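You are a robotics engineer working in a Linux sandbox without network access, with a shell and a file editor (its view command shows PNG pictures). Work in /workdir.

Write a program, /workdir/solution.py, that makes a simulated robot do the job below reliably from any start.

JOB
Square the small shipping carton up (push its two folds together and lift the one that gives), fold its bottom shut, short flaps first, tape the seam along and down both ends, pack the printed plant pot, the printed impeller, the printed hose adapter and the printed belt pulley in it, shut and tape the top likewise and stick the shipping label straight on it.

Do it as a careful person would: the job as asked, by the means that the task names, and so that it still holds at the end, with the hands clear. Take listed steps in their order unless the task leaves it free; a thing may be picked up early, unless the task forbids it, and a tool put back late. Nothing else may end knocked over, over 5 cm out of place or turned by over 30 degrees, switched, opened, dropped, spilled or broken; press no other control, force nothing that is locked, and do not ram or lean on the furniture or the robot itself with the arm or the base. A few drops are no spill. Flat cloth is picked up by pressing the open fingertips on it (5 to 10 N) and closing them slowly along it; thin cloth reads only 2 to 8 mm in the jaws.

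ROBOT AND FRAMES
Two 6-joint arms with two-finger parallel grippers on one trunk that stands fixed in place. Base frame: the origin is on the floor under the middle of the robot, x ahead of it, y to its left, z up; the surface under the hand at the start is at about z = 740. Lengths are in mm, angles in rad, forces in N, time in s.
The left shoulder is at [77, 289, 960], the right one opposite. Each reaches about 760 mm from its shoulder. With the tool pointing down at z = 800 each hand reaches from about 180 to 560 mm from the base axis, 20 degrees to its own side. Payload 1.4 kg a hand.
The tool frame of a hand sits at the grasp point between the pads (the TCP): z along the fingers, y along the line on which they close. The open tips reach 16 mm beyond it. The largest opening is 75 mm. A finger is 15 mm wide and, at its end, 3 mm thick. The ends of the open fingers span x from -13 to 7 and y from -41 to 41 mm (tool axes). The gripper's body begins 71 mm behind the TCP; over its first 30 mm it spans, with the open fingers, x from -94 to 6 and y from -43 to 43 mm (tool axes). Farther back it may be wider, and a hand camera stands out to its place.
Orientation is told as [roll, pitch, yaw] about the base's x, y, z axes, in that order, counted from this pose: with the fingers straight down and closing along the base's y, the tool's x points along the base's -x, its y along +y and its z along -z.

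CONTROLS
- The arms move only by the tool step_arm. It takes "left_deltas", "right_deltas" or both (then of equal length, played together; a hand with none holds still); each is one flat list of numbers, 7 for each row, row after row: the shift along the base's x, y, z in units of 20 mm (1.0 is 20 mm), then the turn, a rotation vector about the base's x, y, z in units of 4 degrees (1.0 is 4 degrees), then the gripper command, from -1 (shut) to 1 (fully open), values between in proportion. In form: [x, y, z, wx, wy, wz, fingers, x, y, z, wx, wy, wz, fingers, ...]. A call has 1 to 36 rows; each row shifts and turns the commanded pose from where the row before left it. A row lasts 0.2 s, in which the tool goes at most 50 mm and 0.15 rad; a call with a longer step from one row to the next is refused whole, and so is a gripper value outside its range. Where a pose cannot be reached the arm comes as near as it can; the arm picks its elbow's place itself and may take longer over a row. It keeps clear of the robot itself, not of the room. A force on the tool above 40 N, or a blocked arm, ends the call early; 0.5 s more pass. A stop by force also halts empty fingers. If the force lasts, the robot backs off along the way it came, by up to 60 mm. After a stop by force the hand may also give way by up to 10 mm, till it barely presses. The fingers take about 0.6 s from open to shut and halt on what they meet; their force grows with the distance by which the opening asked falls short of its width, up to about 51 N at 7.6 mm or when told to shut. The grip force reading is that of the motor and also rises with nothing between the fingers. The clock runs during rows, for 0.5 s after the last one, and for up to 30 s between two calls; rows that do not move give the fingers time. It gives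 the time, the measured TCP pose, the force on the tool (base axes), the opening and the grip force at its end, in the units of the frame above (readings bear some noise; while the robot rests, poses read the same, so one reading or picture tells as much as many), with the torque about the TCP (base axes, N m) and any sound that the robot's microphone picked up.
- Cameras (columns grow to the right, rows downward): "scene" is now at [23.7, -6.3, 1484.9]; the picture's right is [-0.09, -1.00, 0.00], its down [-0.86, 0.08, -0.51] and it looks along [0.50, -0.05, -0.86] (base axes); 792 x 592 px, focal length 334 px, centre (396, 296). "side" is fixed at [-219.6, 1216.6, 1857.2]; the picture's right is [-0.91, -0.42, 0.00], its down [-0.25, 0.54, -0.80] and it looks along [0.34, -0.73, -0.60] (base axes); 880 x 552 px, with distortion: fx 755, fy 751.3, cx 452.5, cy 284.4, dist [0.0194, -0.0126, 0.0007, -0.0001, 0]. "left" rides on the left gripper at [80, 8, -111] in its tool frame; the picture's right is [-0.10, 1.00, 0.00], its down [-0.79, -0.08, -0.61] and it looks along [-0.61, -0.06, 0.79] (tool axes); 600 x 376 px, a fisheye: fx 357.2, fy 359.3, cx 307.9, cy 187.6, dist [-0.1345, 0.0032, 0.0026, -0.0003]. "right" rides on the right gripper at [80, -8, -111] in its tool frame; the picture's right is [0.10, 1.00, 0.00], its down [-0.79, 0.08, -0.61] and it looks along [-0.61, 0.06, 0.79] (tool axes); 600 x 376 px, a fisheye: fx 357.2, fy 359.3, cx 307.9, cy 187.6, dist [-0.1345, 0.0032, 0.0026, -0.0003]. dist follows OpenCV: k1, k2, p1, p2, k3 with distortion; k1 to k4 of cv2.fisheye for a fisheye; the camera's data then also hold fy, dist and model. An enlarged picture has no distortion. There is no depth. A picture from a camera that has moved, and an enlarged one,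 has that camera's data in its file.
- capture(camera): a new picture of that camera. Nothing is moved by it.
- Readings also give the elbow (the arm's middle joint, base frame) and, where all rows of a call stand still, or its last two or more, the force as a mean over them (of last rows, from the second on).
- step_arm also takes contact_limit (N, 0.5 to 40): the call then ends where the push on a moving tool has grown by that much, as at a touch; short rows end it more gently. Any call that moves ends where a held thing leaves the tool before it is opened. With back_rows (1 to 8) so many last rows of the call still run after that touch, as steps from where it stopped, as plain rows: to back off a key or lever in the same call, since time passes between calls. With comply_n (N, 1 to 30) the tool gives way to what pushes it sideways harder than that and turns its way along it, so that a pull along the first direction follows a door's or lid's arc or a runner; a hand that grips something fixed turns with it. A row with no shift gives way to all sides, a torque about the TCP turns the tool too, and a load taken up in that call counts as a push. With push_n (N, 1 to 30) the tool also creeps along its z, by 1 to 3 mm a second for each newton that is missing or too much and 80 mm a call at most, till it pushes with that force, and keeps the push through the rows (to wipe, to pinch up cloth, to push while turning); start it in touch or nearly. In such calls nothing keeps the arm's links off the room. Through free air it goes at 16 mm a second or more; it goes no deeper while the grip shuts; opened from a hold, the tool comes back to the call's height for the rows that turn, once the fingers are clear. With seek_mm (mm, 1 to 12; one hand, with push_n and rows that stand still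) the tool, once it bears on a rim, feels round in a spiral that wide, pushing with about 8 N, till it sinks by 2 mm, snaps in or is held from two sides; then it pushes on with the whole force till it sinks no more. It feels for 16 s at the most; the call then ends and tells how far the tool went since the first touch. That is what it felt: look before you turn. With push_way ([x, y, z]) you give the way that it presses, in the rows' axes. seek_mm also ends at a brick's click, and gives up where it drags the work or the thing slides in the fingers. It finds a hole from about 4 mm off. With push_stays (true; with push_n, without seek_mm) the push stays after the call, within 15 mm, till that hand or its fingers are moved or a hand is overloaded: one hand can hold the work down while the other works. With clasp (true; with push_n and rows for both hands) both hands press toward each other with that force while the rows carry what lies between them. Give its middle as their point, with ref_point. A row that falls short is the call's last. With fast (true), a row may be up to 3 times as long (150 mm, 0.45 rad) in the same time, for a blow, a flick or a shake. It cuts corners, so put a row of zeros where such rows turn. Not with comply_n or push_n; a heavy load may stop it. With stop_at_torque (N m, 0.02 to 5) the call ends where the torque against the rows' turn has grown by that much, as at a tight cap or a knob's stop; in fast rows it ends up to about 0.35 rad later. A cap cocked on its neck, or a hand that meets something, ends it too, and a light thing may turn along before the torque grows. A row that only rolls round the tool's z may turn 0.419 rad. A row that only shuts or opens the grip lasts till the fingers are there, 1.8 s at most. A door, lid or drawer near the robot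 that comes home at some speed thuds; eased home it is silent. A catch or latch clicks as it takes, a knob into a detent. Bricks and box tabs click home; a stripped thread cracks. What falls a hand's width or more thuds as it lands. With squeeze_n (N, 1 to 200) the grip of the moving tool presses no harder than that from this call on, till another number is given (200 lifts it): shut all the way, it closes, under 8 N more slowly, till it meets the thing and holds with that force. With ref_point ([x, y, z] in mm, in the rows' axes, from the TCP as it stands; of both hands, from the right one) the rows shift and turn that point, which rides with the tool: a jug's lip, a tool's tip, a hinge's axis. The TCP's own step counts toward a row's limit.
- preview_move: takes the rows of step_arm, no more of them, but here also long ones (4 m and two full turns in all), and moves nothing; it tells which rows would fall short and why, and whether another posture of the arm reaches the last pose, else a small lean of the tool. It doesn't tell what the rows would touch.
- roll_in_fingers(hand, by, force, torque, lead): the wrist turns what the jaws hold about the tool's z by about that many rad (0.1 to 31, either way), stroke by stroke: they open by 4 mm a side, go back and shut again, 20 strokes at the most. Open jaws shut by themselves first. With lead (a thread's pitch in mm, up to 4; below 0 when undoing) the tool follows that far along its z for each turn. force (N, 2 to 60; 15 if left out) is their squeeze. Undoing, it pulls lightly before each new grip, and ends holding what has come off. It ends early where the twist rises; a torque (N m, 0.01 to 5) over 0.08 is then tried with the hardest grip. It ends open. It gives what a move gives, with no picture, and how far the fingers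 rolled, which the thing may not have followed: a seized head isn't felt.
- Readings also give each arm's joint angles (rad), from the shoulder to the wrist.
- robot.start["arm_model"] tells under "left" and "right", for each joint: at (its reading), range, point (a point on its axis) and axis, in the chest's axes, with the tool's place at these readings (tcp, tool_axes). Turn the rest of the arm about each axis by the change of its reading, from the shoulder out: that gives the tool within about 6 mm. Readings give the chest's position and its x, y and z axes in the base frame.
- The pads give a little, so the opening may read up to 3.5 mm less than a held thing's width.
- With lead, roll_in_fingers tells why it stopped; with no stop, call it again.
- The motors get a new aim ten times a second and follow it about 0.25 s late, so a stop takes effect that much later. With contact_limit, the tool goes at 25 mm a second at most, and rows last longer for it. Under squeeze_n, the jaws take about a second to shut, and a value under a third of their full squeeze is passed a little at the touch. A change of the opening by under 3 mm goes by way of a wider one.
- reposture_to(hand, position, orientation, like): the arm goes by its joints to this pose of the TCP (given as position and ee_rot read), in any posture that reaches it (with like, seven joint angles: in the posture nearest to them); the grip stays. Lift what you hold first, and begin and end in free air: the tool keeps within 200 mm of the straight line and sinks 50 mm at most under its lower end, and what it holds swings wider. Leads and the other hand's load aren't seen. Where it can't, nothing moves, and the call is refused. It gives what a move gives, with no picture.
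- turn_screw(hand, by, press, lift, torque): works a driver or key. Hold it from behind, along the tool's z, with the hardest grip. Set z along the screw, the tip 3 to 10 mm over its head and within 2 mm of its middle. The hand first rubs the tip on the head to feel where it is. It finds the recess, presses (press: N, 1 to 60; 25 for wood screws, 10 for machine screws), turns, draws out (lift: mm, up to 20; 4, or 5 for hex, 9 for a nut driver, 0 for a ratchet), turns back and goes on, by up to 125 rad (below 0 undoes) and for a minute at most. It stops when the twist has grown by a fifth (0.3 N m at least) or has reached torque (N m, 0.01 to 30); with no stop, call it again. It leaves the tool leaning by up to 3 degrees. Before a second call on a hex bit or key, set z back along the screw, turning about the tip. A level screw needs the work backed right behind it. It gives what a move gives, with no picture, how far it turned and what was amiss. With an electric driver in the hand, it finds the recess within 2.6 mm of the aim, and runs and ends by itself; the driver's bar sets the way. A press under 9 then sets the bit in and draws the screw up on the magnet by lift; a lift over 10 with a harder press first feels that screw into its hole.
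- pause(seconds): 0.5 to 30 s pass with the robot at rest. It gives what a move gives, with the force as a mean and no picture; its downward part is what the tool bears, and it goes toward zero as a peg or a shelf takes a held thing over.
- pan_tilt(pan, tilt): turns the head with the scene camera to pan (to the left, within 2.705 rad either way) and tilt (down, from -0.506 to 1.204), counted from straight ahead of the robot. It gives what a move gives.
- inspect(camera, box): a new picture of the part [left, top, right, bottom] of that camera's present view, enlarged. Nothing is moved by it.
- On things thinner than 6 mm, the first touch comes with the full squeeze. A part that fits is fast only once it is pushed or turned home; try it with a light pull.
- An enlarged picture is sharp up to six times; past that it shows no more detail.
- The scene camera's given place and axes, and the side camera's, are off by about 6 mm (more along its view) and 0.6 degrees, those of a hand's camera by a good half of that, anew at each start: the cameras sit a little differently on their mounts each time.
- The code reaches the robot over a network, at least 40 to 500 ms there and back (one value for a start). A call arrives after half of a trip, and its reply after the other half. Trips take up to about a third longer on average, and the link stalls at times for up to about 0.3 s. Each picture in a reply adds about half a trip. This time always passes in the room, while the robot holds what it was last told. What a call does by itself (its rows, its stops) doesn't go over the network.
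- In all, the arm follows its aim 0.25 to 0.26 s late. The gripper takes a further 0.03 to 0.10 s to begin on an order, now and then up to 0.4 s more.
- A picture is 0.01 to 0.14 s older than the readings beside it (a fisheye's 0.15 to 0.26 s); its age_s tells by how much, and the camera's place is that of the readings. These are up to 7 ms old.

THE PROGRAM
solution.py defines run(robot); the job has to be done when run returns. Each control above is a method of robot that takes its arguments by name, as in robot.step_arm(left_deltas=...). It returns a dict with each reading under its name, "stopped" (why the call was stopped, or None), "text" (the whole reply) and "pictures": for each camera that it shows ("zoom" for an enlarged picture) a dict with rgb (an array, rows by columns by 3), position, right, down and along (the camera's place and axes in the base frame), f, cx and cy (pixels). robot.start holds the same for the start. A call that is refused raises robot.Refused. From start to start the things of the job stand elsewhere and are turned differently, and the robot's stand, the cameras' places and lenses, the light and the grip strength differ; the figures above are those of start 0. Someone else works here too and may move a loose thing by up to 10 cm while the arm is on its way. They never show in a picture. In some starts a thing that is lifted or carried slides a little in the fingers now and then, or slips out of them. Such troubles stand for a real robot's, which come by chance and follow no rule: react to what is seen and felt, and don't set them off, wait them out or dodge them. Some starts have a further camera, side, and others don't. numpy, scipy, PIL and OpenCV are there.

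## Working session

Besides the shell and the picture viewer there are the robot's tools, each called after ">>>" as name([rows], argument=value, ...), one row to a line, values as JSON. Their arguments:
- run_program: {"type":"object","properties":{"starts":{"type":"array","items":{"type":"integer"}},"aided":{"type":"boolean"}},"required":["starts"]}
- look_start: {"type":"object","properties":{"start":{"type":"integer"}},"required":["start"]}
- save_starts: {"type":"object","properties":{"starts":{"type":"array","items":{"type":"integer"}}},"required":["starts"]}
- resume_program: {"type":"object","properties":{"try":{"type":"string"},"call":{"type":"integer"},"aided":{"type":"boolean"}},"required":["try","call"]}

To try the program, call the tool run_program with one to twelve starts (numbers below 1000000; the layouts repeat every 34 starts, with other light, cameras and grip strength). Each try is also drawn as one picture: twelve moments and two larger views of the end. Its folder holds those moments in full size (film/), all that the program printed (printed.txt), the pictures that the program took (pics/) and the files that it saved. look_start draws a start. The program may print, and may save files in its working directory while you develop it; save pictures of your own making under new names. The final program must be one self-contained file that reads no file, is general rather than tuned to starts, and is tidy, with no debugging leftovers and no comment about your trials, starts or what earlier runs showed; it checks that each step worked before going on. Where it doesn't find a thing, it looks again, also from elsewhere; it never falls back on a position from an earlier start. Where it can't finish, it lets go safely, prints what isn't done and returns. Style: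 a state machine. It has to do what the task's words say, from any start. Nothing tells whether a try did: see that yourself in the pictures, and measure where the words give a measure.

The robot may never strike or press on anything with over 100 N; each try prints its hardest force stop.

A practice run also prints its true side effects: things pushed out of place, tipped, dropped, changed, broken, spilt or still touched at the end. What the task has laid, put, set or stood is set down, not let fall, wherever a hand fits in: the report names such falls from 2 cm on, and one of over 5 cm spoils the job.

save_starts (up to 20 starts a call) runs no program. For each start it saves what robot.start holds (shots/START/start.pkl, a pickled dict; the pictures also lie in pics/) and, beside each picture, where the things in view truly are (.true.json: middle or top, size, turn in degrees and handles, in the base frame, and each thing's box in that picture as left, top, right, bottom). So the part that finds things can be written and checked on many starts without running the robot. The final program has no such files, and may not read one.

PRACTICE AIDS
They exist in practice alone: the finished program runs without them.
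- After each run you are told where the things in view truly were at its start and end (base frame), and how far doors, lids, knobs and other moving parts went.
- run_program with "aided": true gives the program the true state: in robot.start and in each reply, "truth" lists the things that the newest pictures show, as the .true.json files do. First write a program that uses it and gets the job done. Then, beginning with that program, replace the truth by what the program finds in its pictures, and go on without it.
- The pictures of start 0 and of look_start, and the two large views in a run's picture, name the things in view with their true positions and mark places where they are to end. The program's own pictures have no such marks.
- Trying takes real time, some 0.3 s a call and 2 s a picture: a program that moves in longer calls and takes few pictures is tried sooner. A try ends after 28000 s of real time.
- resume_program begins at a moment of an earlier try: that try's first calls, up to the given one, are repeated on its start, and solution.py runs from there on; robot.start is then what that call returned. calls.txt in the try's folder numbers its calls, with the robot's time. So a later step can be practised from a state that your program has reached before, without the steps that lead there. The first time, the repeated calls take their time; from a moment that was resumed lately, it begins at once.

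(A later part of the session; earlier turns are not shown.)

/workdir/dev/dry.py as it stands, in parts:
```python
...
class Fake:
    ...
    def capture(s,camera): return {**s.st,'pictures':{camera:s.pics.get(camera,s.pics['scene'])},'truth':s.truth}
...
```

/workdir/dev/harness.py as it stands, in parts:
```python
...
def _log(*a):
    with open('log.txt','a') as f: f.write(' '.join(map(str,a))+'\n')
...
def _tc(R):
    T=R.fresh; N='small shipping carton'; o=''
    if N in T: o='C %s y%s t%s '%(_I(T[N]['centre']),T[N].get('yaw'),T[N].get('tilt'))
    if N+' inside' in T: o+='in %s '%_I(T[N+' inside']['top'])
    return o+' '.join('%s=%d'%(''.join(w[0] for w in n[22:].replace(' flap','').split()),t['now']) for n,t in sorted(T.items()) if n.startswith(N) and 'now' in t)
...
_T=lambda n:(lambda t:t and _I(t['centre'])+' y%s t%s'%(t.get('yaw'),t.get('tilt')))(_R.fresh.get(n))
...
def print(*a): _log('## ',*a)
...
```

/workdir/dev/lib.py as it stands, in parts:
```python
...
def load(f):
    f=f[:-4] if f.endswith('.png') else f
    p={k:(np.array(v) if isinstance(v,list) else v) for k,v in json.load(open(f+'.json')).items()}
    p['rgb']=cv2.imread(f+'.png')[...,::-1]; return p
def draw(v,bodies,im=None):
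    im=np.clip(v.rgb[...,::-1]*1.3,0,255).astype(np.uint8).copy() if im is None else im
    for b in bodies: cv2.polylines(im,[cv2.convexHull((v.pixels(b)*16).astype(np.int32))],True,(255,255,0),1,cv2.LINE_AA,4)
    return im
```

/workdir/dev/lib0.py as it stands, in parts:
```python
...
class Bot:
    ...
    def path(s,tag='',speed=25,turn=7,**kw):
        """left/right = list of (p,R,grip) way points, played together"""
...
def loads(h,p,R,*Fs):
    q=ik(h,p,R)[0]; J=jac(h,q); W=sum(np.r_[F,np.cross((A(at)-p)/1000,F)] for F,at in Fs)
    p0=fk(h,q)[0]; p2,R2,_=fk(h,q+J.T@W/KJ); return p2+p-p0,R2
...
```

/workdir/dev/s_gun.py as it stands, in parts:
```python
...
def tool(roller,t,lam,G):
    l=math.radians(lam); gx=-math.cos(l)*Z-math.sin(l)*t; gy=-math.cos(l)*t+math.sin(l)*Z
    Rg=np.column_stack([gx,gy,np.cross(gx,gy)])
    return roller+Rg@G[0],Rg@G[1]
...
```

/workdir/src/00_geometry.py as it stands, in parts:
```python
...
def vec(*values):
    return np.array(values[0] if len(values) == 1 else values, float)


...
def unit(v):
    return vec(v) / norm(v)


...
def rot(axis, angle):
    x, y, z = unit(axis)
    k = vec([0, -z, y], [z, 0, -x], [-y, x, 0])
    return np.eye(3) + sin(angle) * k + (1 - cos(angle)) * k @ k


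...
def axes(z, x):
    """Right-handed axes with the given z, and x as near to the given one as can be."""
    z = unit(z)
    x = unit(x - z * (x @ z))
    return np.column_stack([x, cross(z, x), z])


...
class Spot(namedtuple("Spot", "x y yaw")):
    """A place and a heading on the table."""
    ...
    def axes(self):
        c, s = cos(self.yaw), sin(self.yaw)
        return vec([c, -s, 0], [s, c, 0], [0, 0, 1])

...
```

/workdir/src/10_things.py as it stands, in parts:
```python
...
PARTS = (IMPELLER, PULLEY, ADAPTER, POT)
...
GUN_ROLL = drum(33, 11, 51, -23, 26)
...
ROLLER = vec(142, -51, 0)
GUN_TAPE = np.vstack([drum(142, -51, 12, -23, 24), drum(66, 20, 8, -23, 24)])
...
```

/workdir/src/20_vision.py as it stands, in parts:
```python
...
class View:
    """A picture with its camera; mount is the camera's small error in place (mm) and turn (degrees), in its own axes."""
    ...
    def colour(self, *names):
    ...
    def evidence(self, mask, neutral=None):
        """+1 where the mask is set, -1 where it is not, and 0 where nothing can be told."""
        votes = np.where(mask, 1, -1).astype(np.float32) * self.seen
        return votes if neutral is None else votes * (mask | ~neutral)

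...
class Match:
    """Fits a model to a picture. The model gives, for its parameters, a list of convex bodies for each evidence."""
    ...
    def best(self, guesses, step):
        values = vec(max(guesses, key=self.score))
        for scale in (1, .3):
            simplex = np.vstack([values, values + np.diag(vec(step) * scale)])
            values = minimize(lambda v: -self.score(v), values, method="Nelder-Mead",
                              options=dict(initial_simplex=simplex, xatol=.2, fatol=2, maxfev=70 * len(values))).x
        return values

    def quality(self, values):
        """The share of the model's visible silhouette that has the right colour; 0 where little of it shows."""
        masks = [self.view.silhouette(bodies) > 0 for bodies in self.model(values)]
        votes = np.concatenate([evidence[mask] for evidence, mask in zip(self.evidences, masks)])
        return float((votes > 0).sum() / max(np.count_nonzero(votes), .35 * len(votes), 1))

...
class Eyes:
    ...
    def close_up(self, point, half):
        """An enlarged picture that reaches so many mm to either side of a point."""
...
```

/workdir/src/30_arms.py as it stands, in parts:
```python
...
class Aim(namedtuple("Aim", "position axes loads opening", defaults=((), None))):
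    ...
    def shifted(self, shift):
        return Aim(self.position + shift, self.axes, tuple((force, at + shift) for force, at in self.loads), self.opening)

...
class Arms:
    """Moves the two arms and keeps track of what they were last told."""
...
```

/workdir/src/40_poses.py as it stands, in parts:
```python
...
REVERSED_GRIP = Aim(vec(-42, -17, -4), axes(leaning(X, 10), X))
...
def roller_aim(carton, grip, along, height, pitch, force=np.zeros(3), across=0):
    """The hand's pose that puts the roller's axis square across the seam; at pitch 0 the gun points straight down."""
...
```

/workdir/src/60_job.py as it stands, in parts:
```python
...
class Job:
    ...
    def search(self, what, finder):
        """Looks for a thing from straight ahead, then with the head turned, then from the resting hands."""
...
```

>>> resume_program(try="098_start14", call=164, aided=true)

```text
start 14: the program ran to its end; ended at 819 s after 217 calls; force stops 1, the hardest at 40 N; side effects: order gun is still touched; picture: runs/099_start14/film.png
truly, at the start (base frame, mm): small shipping carton middle [505.0, 58.0, 742.0], turned -78.0 degrees; printed plant pot middle [425.0, 374.0, 764.0], turned 14.0 degrees; small shipping carton inside top [462.0, 49.0, 818.0], turned -78.0 degrees; printed impeller middle [378.0, 241.0, 753.0], turned -127.0 degrees; printed hose adapter middle [444.0, -263.0, 759.0], turned 175.0 degrees; printed belt pulley middle [408.0, -430.0, 751.0], turned 77.0 degrees; shipping label middle [545.0, 311.0, 815.0], turned -74.0 degrees; small shipping carton back bottom flap middle [449.0, -106.0, 751.0], turned to 0.0 degrees (shut 90.0, open 0.0); small shipping carton front bottom flap middle [418.0, 41.0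, 742.0], turned to 0.0 degrees (shut 90.0, open 0.0); small shipping carton left bottom flap middle [415.0, 76.0, 748.0], turned to 0.0 degrees (shut 90.0, open 0.0); small shipping carton back wall middle [536.0, -88.0, 751.0], turned to 178.0 degrees (shut 90.0, open 0.0); small shipping carton left wall middle [498.0, 93.0, 748.0], turned to 2.0 degrees (shut 90.0, open 0.0); small shipping carton back top flap middle [623.0, -70.0, 751.0], turned to 0.0 degrees (shut 90.0, open 0.0); small shipping carton left top flap middle [581.0, 110.0, 748.0], turned to 0.0 degrees (shut 90.0, open 0.0); small shipping carton front top flap middle [592.0, 76.0, 742.0], turned to 0.0 degrees (shut 90.0, open 0.0); label feeder middle [570.0, 318.0, 777.0], turned -74.0 degrees
truly, at the end (base frame, mm): small shipping carton middle [422.0, -101.0, 866.0], turned -44.0 degrees; printed plant pot middle [425.0, 374.0, 764.0], turned 14.0 degrees; small shipping carton inside top [475.0, -46.0, 911.0], turned -44.0 degrees; printed impeller middle [389.0, 290.0, 753.0], turned -178.0 degrees; printed hose adapter middle [389.0, -322.0, 759.0], turned 121.0 degrees; printed belt pulley middle [408.0, -430.0, 751.0], turned 77.0 degrees; shipping label middle [545.0, 311.0, 815.0], turned -74.0 degrees; red tape gun middle [546.0, -448.0, 769.0], turned -96.0 degrees; small shipping carton right wall middle [556.0, -123.0, 866.0], turned to 90.0 degrees (shut 90.0, open 0.0); small shipping carton front top flap middle [423.0, -100.0, 778.0], turned to 1.5 degrees (shut 90.0, open 0.0); small shipping carton right bottom flap middle [529.0, -97.0, 904.0], turned to 104.0 degrees (shut 90.0, open 0.0); small shipping carton front bottom flap middle [448.0, -74.0, 925.0], turned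 to 77.5 degrees (shut 90.0, open 0.0); small shipping carton back top flap middle [528.0, 10.0, 778.0], turned to 0.9 degrees (shut 90.0, open 0.0); small shipping carton back bottom flap middle [503.0, -17.0, 924.0], turned to 79.6 degrees (shut 90.0, open 0.0); small shipping carton back wall middle [529.0, 10.0, 866.0], turned to 90.0 degrees (shut 90.0, open 0.0); small shipping carton left bottom flap middle [422.0, 6.0, 908.0], turned to 97.8 degrees (shut 90.0, open 0.0)
truly, parts that move: small shipping carton back bottom flap turns from 90 (shut) to 0 (open) degrees: 0 at the start, 0 to 91.2 on the way, 79.6 at the end; small shipping carton front bottom flap turns from 90 (shut) to 0 (open) degrees: 0 at the start, -0.1 to 91.2 on the way, 77.5 at the end; small shipping carton left bottom flap turns from 90 (shut) to 0 (open) degrees: 0 at the start, 0 to 162 on the way, 97.8 at the end; small shipping carton back wall turns from 90 (shut) to 0 (open) degrees: 178 at the start, 45 to 178 on the way, 90 at the end; small shipping carton left wall turns from 90 (shut) to 0 (open) degrees: 2 at the start, 2 to 135 on the way, 90 at the end; small shipping carton back top flap turns from 90 (shut) to 0 (open) degrees: 0 at the start, -1.8 to 6.4 on the way, 0.9 at the end; small shipping carton left top flap turns from 90 (shut) to 0 (open) degrees: 0 at the start, 0 to 0.4 on the way, 0.2 at the end; small shipping carton front top flap turns from 90 (shut) to 0 (open) degrees: 0 at the start, -0.1 to 3.3 on the way, 1.5 at the end
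```

```bash
cd /workdir && ./lg 099 | grep -v "tou |\|reach_rou\|resync\|lay_gun\|_gun" | sed 's/ w0.0//g;s/ w21..//g;s/ in [0-9].*//' | cut -c1-150 | head -100
```

```text
=== /workdir/runs/099_start14
resumed /workdir/runs/098_start14/snap_164_tape.pkl 0.8 tape
== tape call 164
   > fit_carton #165 477,-44,134 [] q0.95 | C 423,-98,866 y-46.0 t90
#182 363s tape:688 tra |r 659,-201,1041 e4,2,9 F-2,2,-6
   > refine_grip #184 [0.  4.6 0. ]
#185 366s tape:691 tap |r 643,-185,1034 e4,0,1 F10,-1,-4
#186 370s tape:693 pre |l 427,-2,917 e-2,4,-5 F-2,4,17 w59.7 |r 629,-168,1031 e-15,13,4 F7,-7,-4
#187 372s tape:693 pre |l 428,-2,917 e-2,4,-5 F2,0,20 w59.7 |r 622,-164,1035 e-1,4,5 F10,-7,-4
#188 374s tape:693 pre |l 427,-1,917 e-2,4,-5 F0,2,19 w59.7 |r 620,-162,1065 e1,3,-1 F6,-6,-7
   ! heard: rip
#189 377s tape:694 tap |l 426,0,916 e-3,6,-6 F0,0,17 w59.7 |r 625,-168,1073 e3,0,5 F-3,1,-4
#190 380s tape:695 tap |r 612,-154,1120 e20,-9,9 F11,-1,0
#191 381s tape:699 tap |r 610,-154,1125 e16,-9,2 F0,-1,-6
#192 383s tape:699 tap |r 606,-147,1132 e7,-3,-2 F-1,0,-7
   ! heard: snap, rip
#193 387s tape:700 pre |r 602,-147,1113 e-7,-4,-11 F0,-1,6
   ! heard: rip
#194 388s tape:700 pre |r 602,-145,1112 e-5,0,-1 F3,-1,9
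#195 391s tape:700 pre |r 561,-104,1117 e4,-4,3 F3,-1,7
#196 395s tape:704 tap |l 401,23,988 e-1,-1,-2 F3,-2,0 w59.7
#197 398s tape:705 tra |l 395,299,1221 e1,-1,1 F3,-3,5 w59.7
   ! heard: snap
#198 403s tape:706 pre |r 472,-8,1138 e11,3,13 F3,1,7
#199 405s tape:706 pre |r 471,-7,1138 e5,0,0 F-2,-3,0
#200 410s tape:706 pre |r 388,78,1124 e2,3,3 F1,-4,4
#201 414s tape:706 pre |r 323,143,1087 e-4,3,-2 F1,-2,9
#202 421s tape:708 tap |r 266,203,1003 e1,0,5 F1,5,-6
#203 424s tape:709 tra |l 478,24,960 e1,0,3 F-11,5,-4
   ! left hand out of reach, approached as far as the arm can: row 6 (row 6: the arm would meet the other arm; short by 6.0 mm and 0.0 rad)
##  tape: the move ended early: a pose was out of reach
== recover call 204
#206 430s draw_back:122 dra |l 478,18,980 e-2,-1,-9 F-10,5,-6
   ! right hand out of reach, approached as far as the arm can: row 3 (row 3: the arm would meet the other arm; short by 11.0 mm and 0.0 rad)
#207 431s draw_back:122 dra |r 257,198,1015 e0,0,0 F0,0,-6
#208 435s let_go:102 tra |l 393,298,1215 e0,-2,-5 F2,-2,6
#216 454s let_go:108 tra |l 393,298,1213 e-1,-2,-7 F0,0,-1
#218 459s let_go:108 tra |r 395,-304,1248 e2,-4,28 F-2,0,-2 w55.8
== refold_long_flaps call 219
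   > fit_carton #220 476,-46,135 [79.8] q0.96 | C 421,-99,866 y-45.0 t90
#221 463s refold_lon:649 tra |r 434,-139,990 e1,-1,3 F-2,1,0
#222 468s refold_lon:650 ref |r 489,-84,929 e0,-1,8 F-7,-3,3
#223 471s hold_long_:630 tra |l 434,12,996 e1,2,1 F2,0,0 w60.0
#224 473s hold_long_:631 hol |l 433,11,947 e1,1,-3 F6,-3,2 w60.0
#225 476s hold_long_:632 hol |l 419,7,922 e-6,5,0 F1,-1,11 w59.8
#226 479s hold_long_:634 hol |l 417,9,916 e-8,7,-6 F1,0,18 w59.7 |r 489,-83,928 e0,-1,3 F-5,-2,-1
#227 480s hold_long_:637 hol |r 482,-110,986 e1,0,0 F-14,-2,-6
#228 483s hold_long_:639 tra |r 394,-299,1219 e0,1,-1 F3,-1,6
== tape call 228
   > fit_carton #229 476,-45,135 [] q0.96 | C 422,-98,866 y-46.0 t90
#247 510s tape:688 tra |r 663,-199,1032 e5,1,0 F12,-1,-2
   > refine_grip #249 [0.  5.1 0. ]
#250 513s tape:691 tap |r 645,-184,1035 e5,-1,2 F14,-1,-5
#251 517s tape:693 pre |l 418,7,917 e-7,5,-5 F-3,2,18 w59.7 |r 629,-168,1033 e-16,12,6 F9,-5,-3
   ! stopped in row 4 (right hand): the arm was blocked; the commanded pose is now the measured one
#252 519s tape:693 pre |l 422,4,922 e0,0,0 F-1,1,1 w60.0 |r 629,-173,1018 e0,0,0 F2,-1,-2
##  tape: the move ended early: stopped in row 4 (right hand): the arm was blocked; the commanded pose is now the measured one
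== recover call 252
#254 524s let_go:95 let |l 419,8,915 e-6,6,-7 F-1,0,19 w59.8
#255 527s draw_back:122 dra |r 621,-176,1084 e0,5,21 F1,0,-6
#262 545s let_go:108 tra |r 388,-291,1236 e-6,9,16 F1,-1,2 w55.8
== tape call 263
   > fit_carton #264 479,-47,135 [] q0.96 | C 425,-100,866 y-45.0 t90
#282 573s tape:688 tra |r 664,-206,1043 e6,-2,10 F8,0,-2
   > refine_grip #284 [0.  5.2 0. ]
#285 576s tape:691 tap |r 647,-188,1037 e4,-2,3 F12,-1,-5
#286 580s tape:693 pre |l 420,6,916 e-5,4,-6 F1,-2,22 w59.8 |r 631,-171,1032 e-17,12,5 F10,-5,-4
#287 581s tape:693 pre |l 420,6,916 e-5,4,-6 F0,1,20 w59.8 |r 625,-166,1037 e-2,2,6 F12,-7,-6
#288 583s tape:693 pre |l 419,6,916 e-6,4,-6 F-1,2,21 w59.8 |r 623,-163,1065 e-1,2,-1 F6,-6,-7
#289 587s tape:694 tap |l 418,7,914 e-7,5,-8 F1,1,20 w59.8 |r 628,-169,1075 e4,-1,6 F-3,1,-4
#290 590s tape:695 tap |r 614,-156,1121 e19,-10,10 F12,-1,0
#291 591s tape:699 tap |r 613,-154,1126 e15,-9,3 F-6,-1,-9
#292 592s tape:699 tap |r 610,-148,1134 e8,-3,-1 F-2,0,-7
   ! heard: rip
#293 596s tape:700 pre |r 606,-149,1114 e-5,-5,-11 F1,0,6
#294 597s tape:700 pre |r 605,-148,1113 e-3,-2,-2 F3,0,9
#295 600s tape:700 pre |r 565,-106,1117 e6,-4,3 F-4,-2,5
#296 605s tape:704 tap |l 391,31,981 e-5,1,-9 F6,-4,2 w60.0
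#297 608s tape:705 tra |l 390,301,1215 e-4,1,-5 F1,-1,2 w60.0
   ! heard: snap
#298 613s tape:706 pre |r 473,-11,1139 e10,1,14 F7,1,8
#299 614s tape:706 pre |r 473,-11,1139 e6,-1,1 F1,1,-1
#300 619s tape:706 pre |r 386,75,1125 e1,4,3 F1,-2,4
#301 623s tape:706 pre |r 323,137,1086 e-1,-1,-1 F0,-3,6
#302 630s tape:708 tap |r 264,200,1004 e3,3,5 F0,6,-6
#303 634s tape:709 tra |l 475,25,954 e-3,5,-3 F0,0,0
   ! left hand out of reach, approached as far as the arm can: row 8 (row 8: the arm would meet the other arm; short by 3.0 mm and 0.0 rad)
##  tape: the move ended early: a pose was out of reach
== recover call 304
#306 640s draw_back:122 dra |l 479,13,960 e-2,0,-17 F-2,0,-2
   ! right hand out of reach, approached as far as the arm can: row 3 (row 3: the arm would meet the other arm; short by 10.0 mm and 0.0 rad)
#307 641s draw_back:122 dra |r 256,196,1016 e0,0,0 F1,1,-5
#308 645s let_go:102 tra |l 392,299,1209 e-2,-1,-11 F-1,1,-4
#316 664s let_go:108 tra |l 391,300,1205 e-3,0,-15 F0,2,0
#318 669s let_go:108 tra |r 394,-302,1252 e0,-2,32 F-2,1,-3 w55.8
== refold_long_flaps call 319
   > fit_carton #320 481,-50,135 [78.8] q0.97 | C 426,-102,866 y-45.0 t90
#321 673s refold_lon:649 tra |r 439,-144,988 e2,-1,1 F-5,0,-2
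#322 677s refold_lon:650 ref |r 495,-87,929 e1,-1,8 F-2,-2,8
#323 681s hold_long_:630 tra |l 438,8,997 e0,2,2 F8,-4,4 w59.7
```

```bash
cd /workdir && ls runs/099_start14; grep -n "inspect" runs/099_start14/calls.txt | head -5 | cut -c1-400; sed -n 1,210p src/20_vision.py
```

```text
calls.txt
film
film.png
log.txt
pics
printed.txt
snap_164_tape.json
snap_164_tape.pkl
snap_204_recover.json
snap_204_recover.pkl
snap_219_refold_long_flaps.json
snap_219_refold_long_flaps.pkl
snap_228_tape.json
snap_228_tape.pkl
snap_252_recover.json
snap_252_recover.pkl
snap_263_tape.json
snap_263_tape.pkl
snap_304_recover.json
snap_304_recover.pkl
snap_319_refold_long_flaps.json
snap_319_refold_long_flaps.pkl
snap_328_tape.json
snap_328_tape.pkl
snap_371_recover.json
snap_371_recover.pkl
snap_381_recover.json
snap_381_recover.pkl
solution.py
7:7 7.2 s inspect
8:8 7.7 s inspect
11:11 15.2 s inspect
20:20 24.3 s inspect
35:35 48.0 s inspect
# ---------------------------------------------------------------- pictures

# Colours after white balance: hue from, hue to, saturation from, to, brightness from, to (the table's is 1).
COLOURS = {"purple": (245, 295, .3, 1, .08, 2), "red": (345, 12, .42, 1, .12, 2), "green": (95, 160, .3, 1, .08, 2),
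           "yellow": (38, 58, .5, 1, .2, 2), "orange": (18, 37, .56, 1, .15, 2), "brown": (18, 44, .2, .56, .12, 1.6),
           "card": (18, 44, .2, 1, .1, 1.8), "pink": (345, 18, .15, .42, .12, 2),
           "black": (0, 360, 0, 1, 0, .22), "slate": (0, 360, 0, .3, 0, .55),
           "grey": (0, 360, 0, .14, .42, 2), "paper": (0, 360, 0, .17, .6, 2),
           "tan": (18, 52, .1, 1, .1, 1.8), "navy": (195, 255, .1, .55, .08, .8)}


class View:
    """A picture with its camera; mount is the camera's small error in place (mm) and turn (degrees), in its own axes."""

    def __init__(self, picture, mount=np.zeros(6), white=None):
        given = np.column_stack([picture[k] for k in ("right", "down", "along")])
        self.position = vec(picture["position"]) + given @ mount[:3]
        self.axes = given @ Rotation.from_rotvec(np.radians(mount[3:])).as_matrix()
        self.focal = vec(picture["f"], picture.get("fy", picture["f"]))
        self.centre = vec(picture["cx"], picture["cy"]) - .5
        self.rgb = np.asarray(picture["rgb"], np.float32)
        self.size = self.rgb.shape[:2]
        self.white = white
        self.seen = np.ones(self.size, np.uint8)
        self.hsv = None

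    def pixels(self, points):
        local = (points - self.position) @ self.axes
        return self.centre + self.focal * local[..., :2] / np.maximum(local[..., 2:], 1)

    def on_level(self, pixels, z):
        slopes = (np.asarray(pixels, float) - self.centre) / self.focal
        rays = slopes @ self.axes[:, :2].T + self.axes[:, 2]
        return self.position + rays * (z - self.position[2]) / rays[..., 2:]

    def sample(self, image, points):
        """The image's values where the points (rows by columns by 3) show; NaN outside of it."""
        at = self.pixels(points).astype(np.float32)
        return cv2.remap(np.asarray(image, np.float32), at[..., 0], at[..., 1], cv2.INTER_LINEAR, borderValue=(np.nan,) * 3)

    def find_white(self):
        """The table's colour: the middle one of the bright, colourless pixels that show the table's level."""
        grid = np.stack(np.meshgrid(np.arange(200., 750, 8), np.arange(-450., 450, 8), [TABLE]), -1)[:, :, 0]
        colours = self.sample(self.rgb, grid).reshape(-1, 3)
        colours = colours[np.isfinite(colours).all(1)]
        plain = colours[colours.min(1) > .72 * colours.max(1)]
        if len(plain) < 20:
            return np.full(3, 140, np.float32)
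        return np.median(plain[plain.sum(1) > .6 * np.percentile(plain.sum(1), 85)], 0)

    def colour(self, *names):
        if self.hsv is None:
            white = self.find_white() if self.white is None else self.white
            self.hsv = cv2.split(cv2.cvtColor(cv2.GaussianBlur(self.rgb, (0, 0), .7) / white, cv2.COLOR_RGB2HSV))
        hue, saturation, value = self.hsv
        mask = np.zeros(self.size, bool)
        for h0, h1, s0, s1, v0, v1 in (COLOURS[name] for name in names):
            mask |= ((hue - h0) % 360 <= (h1 - h0 if h1 > h0 else h1 + 360 - h0)) & (saturation >= s0) & (saturation <= s1) \
                & (value >= v0) & (value <= v1)
        return mask

    def silhouette(self, bodies):
        """The mask of some convex bodies, each given by its points."""
        mask = np.zeros(self.size, np.uint8)
        for body in bodies:
            hull = cv2.convexHull(np.clip(self.pixels(body) * 16, -1e6, 1e6).astype(np.int32))
            cv2.fillConvexPoly(mask, hull, 1, cv2.LINE_8, 4)
        return mask

    def hide(self, bodies):
        self.seen[self.silhouette(bodies) > 0] = 0

    def hide_spheres(self, spheres, grown=10):
        depths = (spheres[:, :3] - self.position) @ self.axes[:, 2]
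        for (u, v), depth, radius in zip(self.pixels(spheres[:, :3]), depths, spheres[:, 3]):
            if depth > 60 and abs(u) + abs(v) < 1e4:
                stretch = math.hypot(1, norm((vec(u, v) - self.centre) / self.focal))
                cv2.circle(self.seen, (int(u), int(v)), int((radius + grown) * stretch * self.focal[0] / depth), 0, -1)

    def evidence(self, mask, neutral=None):
        """+1 where the mask is set, -1 where it is not, and 0 where nothing can be told."""
        votes = np.where(mask, 1, -1).astype(np.float32) * self.seen
        return votes if neutral is None else votes * (mask | ~neutral)

    def blobs(self, mask, z, least_area):
        """The middles of the mask's patches on a level, largest first."""
        _, _, stats, middles = cv2.connectedComponentsWithStats((mask & (self.seen > 0)).astype(np.uint8))
        found = []
        for area, middle in sorted(zip(stats[1:, 4], map(tuple, middles[1:])), reverse=True)[:30]:
            point = self.on_level(middle, z)
            if area * (norm(point - self.position) / self.focal[0]) ** 2 > least_area:
                found.append(point)
        return found


class Match:
    """Fits a model to a picture. The model gives, for its parameters, a list of convex bodies for each evidence."""

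    def __init__(self, view, model, *evidences):
        self.view, self.model, self.evidences = view, model, evidences

    def score(self, values):
        return sum(cv2.mean(evidence, mask)[0] * cv2.countNonZero(mask)
                   for evidence, mask in zip(self.evidences, map(self.view.silhouette, self.model(values))))

    def best(self, guesses, step):
        values = vec(max(guesses, key=self.score))
        for scale in (1, .3):
            simplex = np.vstack([values, values + np.diag(vec(step) * scale)])
            values = minimize(lambda v: -self.score(v), values, method="Nelder-Mead",
                              options=dict(initial_simplex=simplex, xatol=.2, fatol=2, maxfev=70 * len(values))).x
        return values

    def quality(self, values):
        """The share of the model's visible silhouette that has the right colour; 0 where little of it shows."""
        masks = [self.view.silhouette(bodies) > 0 for bodies in self.model(values)]
        votes = np.concatenate([evidence[mask] for evidence, mask in zip(self.evidences, masks)])
        return float((votes > 0).sum() / max(np.count_nonzero(votes), .35 * len(votes), 1))

    def spill(self, values):
        """The share of a rim round the silhouette that has the model's colour too."""
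        mask = self.view.silhouette(self.model(values)[0])
        width = max(3, int(.2 * math.sqrt(mask.sum())))
        rim = cv2.dilate(mask, np.ones((2 * width + 1,) * 2, np.uint8)) > cv2.dilate(mask, np.ones((3, 3), np.uint8))
        return float((self.evidences[0][rim] > 0).mean()) if rim.any() else 1.0


def find_mount(pictures):
    """The head camera's error, from where the edges of the robot's own dark plate show."""
    rim = [(PLATE_FRONT, PLATE_SIDE, PLATE_TOP), (PLATE_FRONT, -PLATE_SIDE, PLATE_TOP),
           (PLATE_BACK, -PLATE_SIDE, PLATE_TOP), (PLATE_BACK, PLATE_SIDE, PLATE_TOP)]
    points = np.vstack([np.linspace(a, b, 34)[1:-1] for a, b in zip(rim, rim[1:] + rim[:1])])
    outward = np.repeat([X, -Y, -X, Y], 32, 0)
    cameras = [{**picture, "rgb": np.zeros((1, 1, 3))} for picture in pictures]
    mount = np.zeros(6)
    for reach, noise in ((28, 4), (10, 1.5), (5, .8)):
        edges = []
        for picture in pictures:
            view = View(picture, mount)
            lines = points[:, None] + np.arange(-reach - 4, reach + 4.1, .5)[:, None] * outward[:, None]
            red = cv2.GaussianBlur(view.sample(view.rgb[..., 0], lines), (9, 1), 1.5)
            brighter = np.nan_to_num((red[:, 8:] - red[:, :-8]) / (red[:, :-8] + 25)) > .3
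            good = np.isfinite(red).all(1) & brighter.any(1)
            at = np.nan_to_num((red[:, 5:-3] - red[:, 3:-5]) * brighter).argmax(1) + 4
            edges.append((good, view.pixels(lines[np.arange(len(at)), at])[good]))

        def misfit(trial):
            gaps = [((View(camera, trial).on_level(pixels, PLATE_TOP) - points[good]) * outward[good]).sum(1)
                    for camera, (good, pixels) in zip(cameras, edges)]
            return np.concatenate(gaps + [trial / vec(4, 4, 8, .4, .4, .4)])

        mount = least_squares(misfit, mount, loss="cauchy", f_scale=noise).x
    return mount


def find_bench(view):
    """The spot where the yellow line meets the table's front edge, with x along the line."""
    grid = np.stack(np.meshgrid(np.arange(150., 1150, 2), np.arange(-700., 900, 2), [TABLE]), -1)[:, :, 0]
    yellow = (np.nan_to_num(view.sample(view.colour("yellow"), grid)) > .4).astype(np.uint8)
    lines = cv2.HoughLines(yellow, 1, math.pi / 360, 90)
    if lines is None:
        return None
    offset, angle = lines[0, 0]
    rows, columns = np.nonzero(yellow)
    on_line = np.abs(columns * math.cos(angle) + rows * math.sin(angle) - offset) < 7
    dx, dy, x, y = cv2.fitLine(grid[rows[on_line], columns[on_line], :2].astype(np.float32), cv2.DIST_HUBER, 0, .01, .01)[:, 0]
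    line = Spot(float(x), float(y), wrap(azimuth((dx, dy)), 180))
    ahead = np.arange(-700., 0, 1)
    strip = line.put(np.stack(np.meshgrid(ahead, np.arange(-750., 0, 10), [0.]), -1)[:, :, 0])
    grey = np.nan_to_num(view.sample(view.colour("grey"), strip)) > .5
    grey &= strip[..., 0] > view.on_level(view.pixels(vec(PLATE_FRONT, 0, PLATE_TOP)), TABLE)[0]
    first = [ahead[row.argmax()] for row in cv2.erode(grey.astype(np.uint8), np.ones((1, 7), np.uint8)) if row.any()]
    if len(first) < 10:
        return None
    return Spot(*line.at(np.percentile(first, 30) - 6)[:2], line.yaw)


def work_top(bench, height=0):
    """The part of the table on which the job's things stand."""
    return bench.put(corners((3, -1010, 0), (620, 75, height)))


def find_gun(view, bench):
    inside = view.silhouette([work_top(bench)]) > 0
    roll = view.evidence(view.colour("orange", "red") & inside, view.colour("black"))
    handle, roller = view.evidence(view.colour("red") & inside), view.evidence(view.colour("black", "tan"))

    def model(v):
        return [[Spot(*v).put(body + GUN_HALF * Z)] for body in (GUN_ROLL, GUN_HANDLE, GUN_ROLLER)]

    match = Match(view, model, roll, handle, roller)
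    for middle in view.blobs(view.colour("orange") & inside, TABLE + 35, 3000)[:3]:
        guesses = [(*(middle + shift * X - rot(Z, yaw) @ vec(33, 11, 0))[:2], yaw) for yaw in range(-180, 180, 8) for shift in (0, 20)]
        values = match.best(guesses, (8, 8, 4))
        if match.quality(values) > .75:
            return Spot(*values)
    return None


def refine_gun(view, gun, height=None):
    """The gun's spot as a hand's camera sees it, on a table of that height, or None where it is not about there."""
    def model(v):
        return [[Spot(*v).put(body + (GUN_HALF + (height or 0)) * Z)] for body in (GUN_ROLL, GUN_HANDLE)]

    hand = view.colour("black", "slate")
    match = Match(view, model, view.evidence(view.colour("card"), hand | view.colour("red")), view.evidence(view.colour("red"), hand))
    values = match.best([(gun.x + x, gun.y + y, gun.yaw) for x in (-12, 0, 12) for y in (-12, 0, 12)], (6, 6, 3))
    return Spot(*values) if match.quality(values) > .6 else None
```

```bash
cd /workdir && cat dev/lib.py; cat dev/pic.py; sed -n '/^class Eyes/,$p' src/20_vision.py
```

```text
import sys,glob,json,time,os,pickle
exec(compile(''.join(open(f).read() for f in sorted(glob.glob('/workdir/src/*.py'))),'src','exec'))
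np.set_printoptions(precision=1,suppress=True,linewidth=170,legacy='1.25') if np.__version__>='2' else np.set_printoptions(precision=1,suppress=True,linewidth=170)
def load(f):
    f=f[:-4] if f.endswith('.png') else f
    p={k:(np.array(v) if isinstance(v,list) else v) for k,v in json.load(open(f+'.json')).items()}
    p['rgb']=cv2.imread(f+'.png')[...,::-1]; return p
def draw(v,bodies,im=None):
    im=np.clip(v.rgb[...,::-1]*1.3,0,255).astype(np.uint8).copy() if im is None else im
    for b in bodies: cv2.polylines(im,[cv2.convexHull((v.pixels(b)*16).astype(np.int32))],True,(255,255,0),1,cv2.LINE_AA,4)
    return im
# pic.py run call -> name of the picture taken by that call (or the next one)
import sys,glob,os,re
def pic(run,call):
    d=glob.glob('/workdir/runs/%s*'%run)[0]; L=[l.split() for l in open(d+'/calls.txt')]
    looks=[int(l[0]) for l in L if l[-1] in('inspect','capture','pan_tilt')]
    P=sorted((f for f in glob.glob(d+'/pics/*.png') if not os.path.basename(f).startswith('000')),key=lambda f:int(os.path.basename(f).split('_')[0]))
    Z=[f for f in P if 'zoom' in f]; I=[int(l[0]) for l in L if l[-1]=='inspect']
    k=next(i for i,c in enumerate(I) if c>=call)
    return Z[k-len(I)] if len(Z)<len(I) else Z[k]
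if __name__=='__main__':
    a=sys.argv[1:]; print(*[pic(r,int(c)) for r,c in zip(a[::2],a[1::2])])
class Eyes:
    """The head's camera, corrected by its mount's error, and the hands' cameras."""

    def __init__(self, robot, arms):
        self.robot, self.arms = robot, arms
        self.mount, self.white, self.camera = np.zeros(6), None, None

    def picture(self, pan, tilt):
        self.arms.note(self.robot.pan_tilt(pan=pan, tilt=tilt))
        picture = self.robot.capture(camera="scene")["pictures"]["scene"]
        self.camera = View(picture)
        return picture

    def calibrate(self):
        pictures = [self.picture(0, tilt) for tilt in (1.2, 1.05)]
        self.mount = find_mount(pictures)
        self.white = View(pictures[-1], self.mount).find_white()
        return self.view(pictures[-1])

    def view(self, picture):
        view = View(picture, self.mount, self.white)
        for hand in HANDS:
            view.hide_spheres(self.arms.spheres(hand))
        return view

    def overview(self):
        return self.view(self.robot.capture(camera="scene")["pictures"]["scene"])

    def close_up(self, point, half):
        """An enlarged picture that reaches so many mm to either side of a point."""
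        rows, columns = self.camera.size
        wide = min(half * self.camera.focal[0] / ((point - self.camera.position) @ self.camera.axes[:, 2]), columns / 2)
        reach = vec(wide, wide * rows / columns)
        middle = np.clip(self.camera.pixels(point), reach, vec(columns, rows) - reach)
        box = [int(v) for v in (*(middle - reach), *(middle + reach))]
        return self.view(self.robot.inspect(camera="scene", box=box)["pictures"]["zoom"])

    def from_hand(self, hand):
        self.arms.pause(.5)
        view = View(self.robot.inspect(camera=hand, box=[60, 38, 540, 338])["pictures"]["zoom"])
        colours = view.rgb[::4, ::4].reshape(-1, 3)
        plain = colours[(colours.min(1) > .72 * colours.max(1)) & (colours.max(1) > 70)]
        view.white = np.median(plain, 0) if len(plain) > 200 else self.white
        return view
```

```bash
cd /workdir && cat > dev/grip2.py <<'EOF'
exec(open('/workdir/dev/lib.py').read())
sys.path.insert(0,'/workdir/dev'); from pic import pic
import re
class U(pickle.Unpickler):
    def persistent_load(s,k): return None if k=='robot' else globals()[k[6:]] if k[0]=='c' else next(p for p in PARTS if p.name==k[5:])
cases=[]
for d in sorted(glob.glob('/workdir/runs/0[89][0-9]_*')):
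    if int(os.path.basename(d)[:3])<84: continue
    L=open(d+'/log.txt').read().split('\n')
    for i,l in enumerate(L):
        if 'refine_grip' not in l: continue
        call=int(re.search(r'#(\d+)',l)[1])
        j=max(k for k in range(i) if L[k].startswith('== tape')); n=int(L[j].split()[-1])
        try: job,_=U(open(d+'/snap_%03d_tape.pkl'%n,'rb')).load()
        except Exception as e: continue
        f=next(x for x in L[j:] if 'fit_carton' in x); c=Spot(*map(float,f.split()[3].split(',')))
        def e(x): return vec([float(v) for v in re.search(r'\|r \S+ e(\S+)',x)[1].split(',')])
        e0=e(next(x for x in L[i::-1] if x.startswith('#')))
        R=[x for x in L[i+1:i+16] if x.startswith('#') and 'tape:' in x]
        k=1; wall=0; top=0
        try:
            while ' pre ' in R[k]: wall+=e(R[k])@c.along; k+=1
            k0=k
            while ' tap ' in R[k]: k+=1
            top=13*(k-k0-2); top+=e(R[k])[2]
            if abs(e(R[k])[2])>=6: top+=e(R[k+1])[2]
        except Exception: continue
        if top<-60: continue
        cases.append((os.path.basename(d),call,job,c,e0,wall,top))
def fit(view,tool,grip):
    def place(v,body):
        turn=tool.axes@(rot(Y,v[2])@rot(Z,v[3])@grip.axes).T
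        return tool.position+(ROLLER-grip.position)@grip.axes@tool.axes.T+view.axes[:,:2]@v[:2]+(body-ROLLER)@turn.T
    view.seen[:]=1
    m=Match(view,lambda v:[[place(v,b) for b in (GUN_ROLL,GUN_TAPE)]],view.evidence(view.colour("orange","red"),view.colour("black","slate","brown","pink")))
    v=m.best([(a,b,0,0) for a in (-15,0,15) for b in (-15,0,15)],(5,5,3,3))
    return v,m.quality(v),place(v,ROLLER),[place(v,b) for b in (GUN_ROLL,GUN_TAPE)]
ims=[]
for name,call,job,c,e0,wall,top in cases:
    try: p=load(pic(name,call))
    except Exception: continue
    view=View(p,job.eyes.mount,job.eyes.white)
    aim=roller_aim(c,REVERSED_GRIP,-160,job.top-56,-15); tool=aim.shifted(e0)
    v,q,R,bodies=fit(view,tool,REVERSED_GRIP)
    thought=aim.loads[0][1]+e0; ray=unit(R-view.position); t=c.along
    # true t offset is -wall
    P=R+ray*((thought-R)@t-wall)/(ray@t); P0=R+ray*(thought-R)[2]/ray[2]
    print(name,call,'fit',v,'q%.2f'%q,'wall %.0f'%wall,'t at z0 %.0f'%((P0-thought)@t),'n at z0 %.0f n %.0f'%((P0-thought)@c.across,(P-thought)@c.across),'dz pred %.0f true %.0f'%((P-thought)[2],-top))
    ims.append(cv2.resize(draw(view,bodies),None,fx=.42,fy=.42))
ims=ims[::2][:16]; ims+= [ims[0]*0]*(-len(ims)%4)
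cv2.imwrite('/workdir/view/a.png',np.vstack([np.hstack([cv2.resize(i,ims[0].shape[1::-1]) for i in ims[k:k+4]]) for k in range(0,len(ims),4)]))
EOF
python3 dev/grip2.py
```

```text
Traceback (most recent call last):
  File "/workdir/dev/grip2.py", line 9, in <module>
    L=open(d+'/log.txt').read().split('\n')
      ~~~~^^^^^^^^^^^^^^
FileNotFoundError: [Errno 2] No such file or directory: '/workdir/runs/086_start13/log.txt'
```

View /workdir/view/a.png

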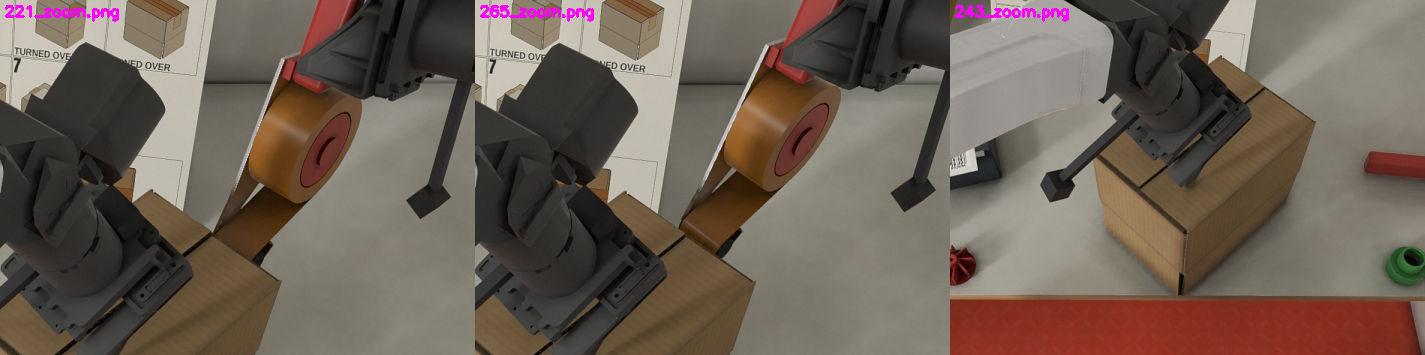

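```bash
cd /workdir && sed -i "s/\[:3\])<84: continue/[:3])<87 or not os.path.exists(d+'\/log.txt'): continue/" dev/grip2.py && python3 dev/grip2.py
```

```text
087_start13 217 fit [-0.8 -2.5  2.3  0.9] q0.95 wall 6 t at z0 -2 n at z0 3 n 5 dz pred -4 true 11
087_start13 493 fit [-6.2  1.6  2.1  1.9] q0.97 wall -6 t at z0 6 n at z0 2 n 3 dz pred -0 true 13
087_start2 156 fit [-10.1  -7.5  -0.7   2.6] q0.97 wall 2 t at z0 -1 n at z0 13 n 14 dz pred -2 true 10
087_start2 222 fit [-22.7  -6.8  -5.3  -1.9] q0.97 wall 1 t at z0 8 n at z0 22 n 27 dz pred -12 true 4
087_start2 289 fit [-11.3  -2.6  -0.6   1.4] q0.97 wall 1 t at z0 5 n at z0 10 n 13 dz pred -8 true 10
087_start2 356 fit [-24.6  -4.4  -6.9  -6.2] q0.97 wall 2 t at z0 12 n at z0 22 n 28 dz pred -16 true 11
087_start2 421 fit [-8.9 -0.1 -4.1 -8.1] q0.97 wall 1 t at z0 6 n at z0 7 n 10 dz pred -8 true 10
087_start22 225 fit [-6.6 -2.4  3.   3.2] q0.97 wall 6 t at z0 2 n at z0 7 n 10 dz pred -8 true -1
087_start22 289 fit [-11.1   6.6  -1.2  -4.1] q0.96 wall 6 t at z0 14 n at z0 4 n 13 dz pred -23 true -1
087_start22 353 fit [-10.7   5.8  -1.3  -4.2] q0.97 wall 5 t at z0 13 n at z0 4 n 12 dz pred -21 true -0
087_start22 417 fit [-14.4  15.6   0.1   1.2] q0.97 wall 4 t at z0 26 n at z0 1 n 13 dz pred -34 true -0
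087_start22 481 fit [-10.    7.3  -0.5  -3.6] q0.97 wall 5 t at z0 14 n at z0 3 n 11 dz pred -21 true -0
087_start5 209 fit [-10.6   0.1   0.8  -2.2] q0.98 wall 3 t at z0 7 n at z0 8 n 13 dz pred -12 true 5
087_start5 277 fit [-11.4   4.    0.5  -1.1] q0.98 wall 1 t at z0 12 n at z0 5 n 12 dz pred -15 true 5
087_start5 528 fit [-5.  -2.3  2.4 -2.4] q0.97 wall 0 t at z0 1 n at z0 6 n 6 dz pred -1 true 4
087_start5 595 fit [-11.6   4.5   1.2   0.3] q0.98 wall 1 t at z0 12 n at z0 5 n 12 dz pred -17 true 7
087_start5 663 fit [-14.1   3.2   0.6  -1.4] q0.98 wall 1 t at z0 13 n at z0 8 n 15 dz pred -17 true 6
087_start5 732 fit [-14.5  10.9  -0.5   0.5] q0.98 wall -1 t at z0 21 n at z0 2 n 13 dz pred -26 true 7
087_start5 800 fit [-15.7  13.8  -0.    2.3] q0.98 wall 0 t at z0 25 n at z0 1 n 13 dz pred -32 true 6
087_start9 216 fit [-21.4   3.   -0.5   1.4] q0.96 wall -3 t at z0 18 n at z0 13 n 20 dz pred -18 true -1
091_start0 223 fit [18.4 -5.8  4.9 -6.7] q0.97 wall 19 t at z0 -19 n at z0 -8 n -8 dz pred -0 true 13
091_start10 224 fit [ -4.5 -22.   -0.5   3.3] q0.97 wall 26 t at z0 -19 n at z0 22 n 26 dz pred -8 true 17
091_start11 207 fit [-13.9 -11.4   0.3   5.2] q0.97 wall 8 t at z0 -0 n at z0 19 n 24 dz pred -9 true 3
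091_start2 158 fit [-17.7 -12.9  -2.6   4.6] q0.96 wall 4 t at z0 -1 n at z0 23 n 25 dz pred -4 true 11
091_start2 222 fit [-7.8 -2.3  0.3  3. ] q0.97 wall 1 t at z0 3 n at z0 7 n 9 dz pred -5 true 12
091_start2 288 fit [-9.8 -0.6 -1.9 -2.7] q0.97 wall 2 t at z0 6 n at z0 8 n 11 dz pred -9 true 10
091_start4 206 fit [ 3.4 -6.6  1.  -3.2] q0.98 wall 6 t at z0 -9 n at z0 3 n 1 dz pred 4 true 17
091_start4 271 fit [-1.2  1.4  1.  -0.3] q0.97 wall 7 t at z0 2 n at z0 -0 n 4 dz pred -11 true 16
091_start4 334 fit [-3.3  1.6  1.3 -1.6] q0.96 wall 7 t at z0 4 n at z0 1 n 6 dz pred -13 true 16
091_start8 177 fit [-8.8 -2.9  1.  -0.5] q0.95 wall 4 t at z0 3 n at z0 9 n 12 dz pred -9 true 8
099_start14 184 fit [-8.1 13.5  1.2 -1.4] q0.97 wall 25 t at z0 19 n at z0 -6 n 20 dz pred -55 true -14
099_start14 284 fit [-10.7  14.4   0.1   0.2] q0.97 wall 25 t at z0 22 n at z0 -5 n 23 dz pred -58 true -13
099_start14 349 fit [-10.   15.3   0.3  -0.7] q0.97 wall 26 t at z0 23 n at z0 -6 n 22 dz pred -60 true -11
```

View /workdir/view/a.png

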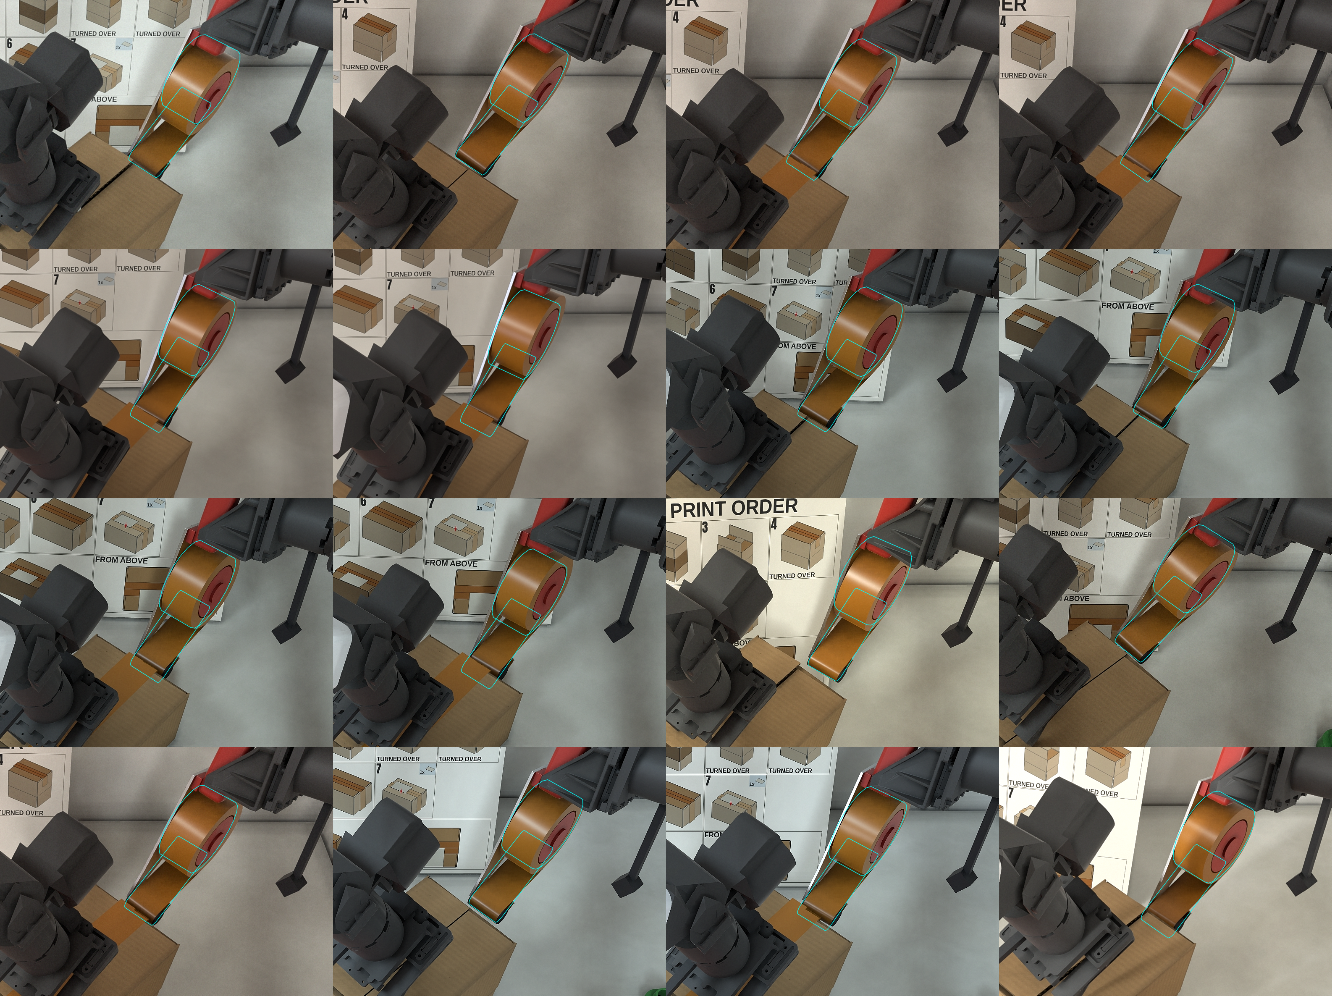

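```bash
cd /workdir && cat >> dev/harness.py <<'EOF'
def _zooms(job,point,half,first,last):
    move=Arms.move
    def m(*a,**k):
        move(*a,**k)
        if _R.n>last: raise SystemExit
        if _R.n>=first:
            v=job.eyes.close_up(point,half); cv2.imwrite('z_%03d.png'%_R.n,v.rgb[...,::-1].astype(np.uint8))
            for c in _CAMS: cv2.imwrite('z_%03d_%s.png'%(_R.n,c),np.asarray(_R.capture(camera=c)['pictures'][c]['rgb'])[...,::-1])
            _log('   > zoom #%d'%_R.n,_tc(_R)[:40],_T('red tape gun'))
    Arms.move=m
_CAMS=[]
EOF
./mk none "_CAMS=['left']; _zooms(job,job.scene.carton.at(-130,0,200),130,185,212)"
```

```text
09:02:31
```

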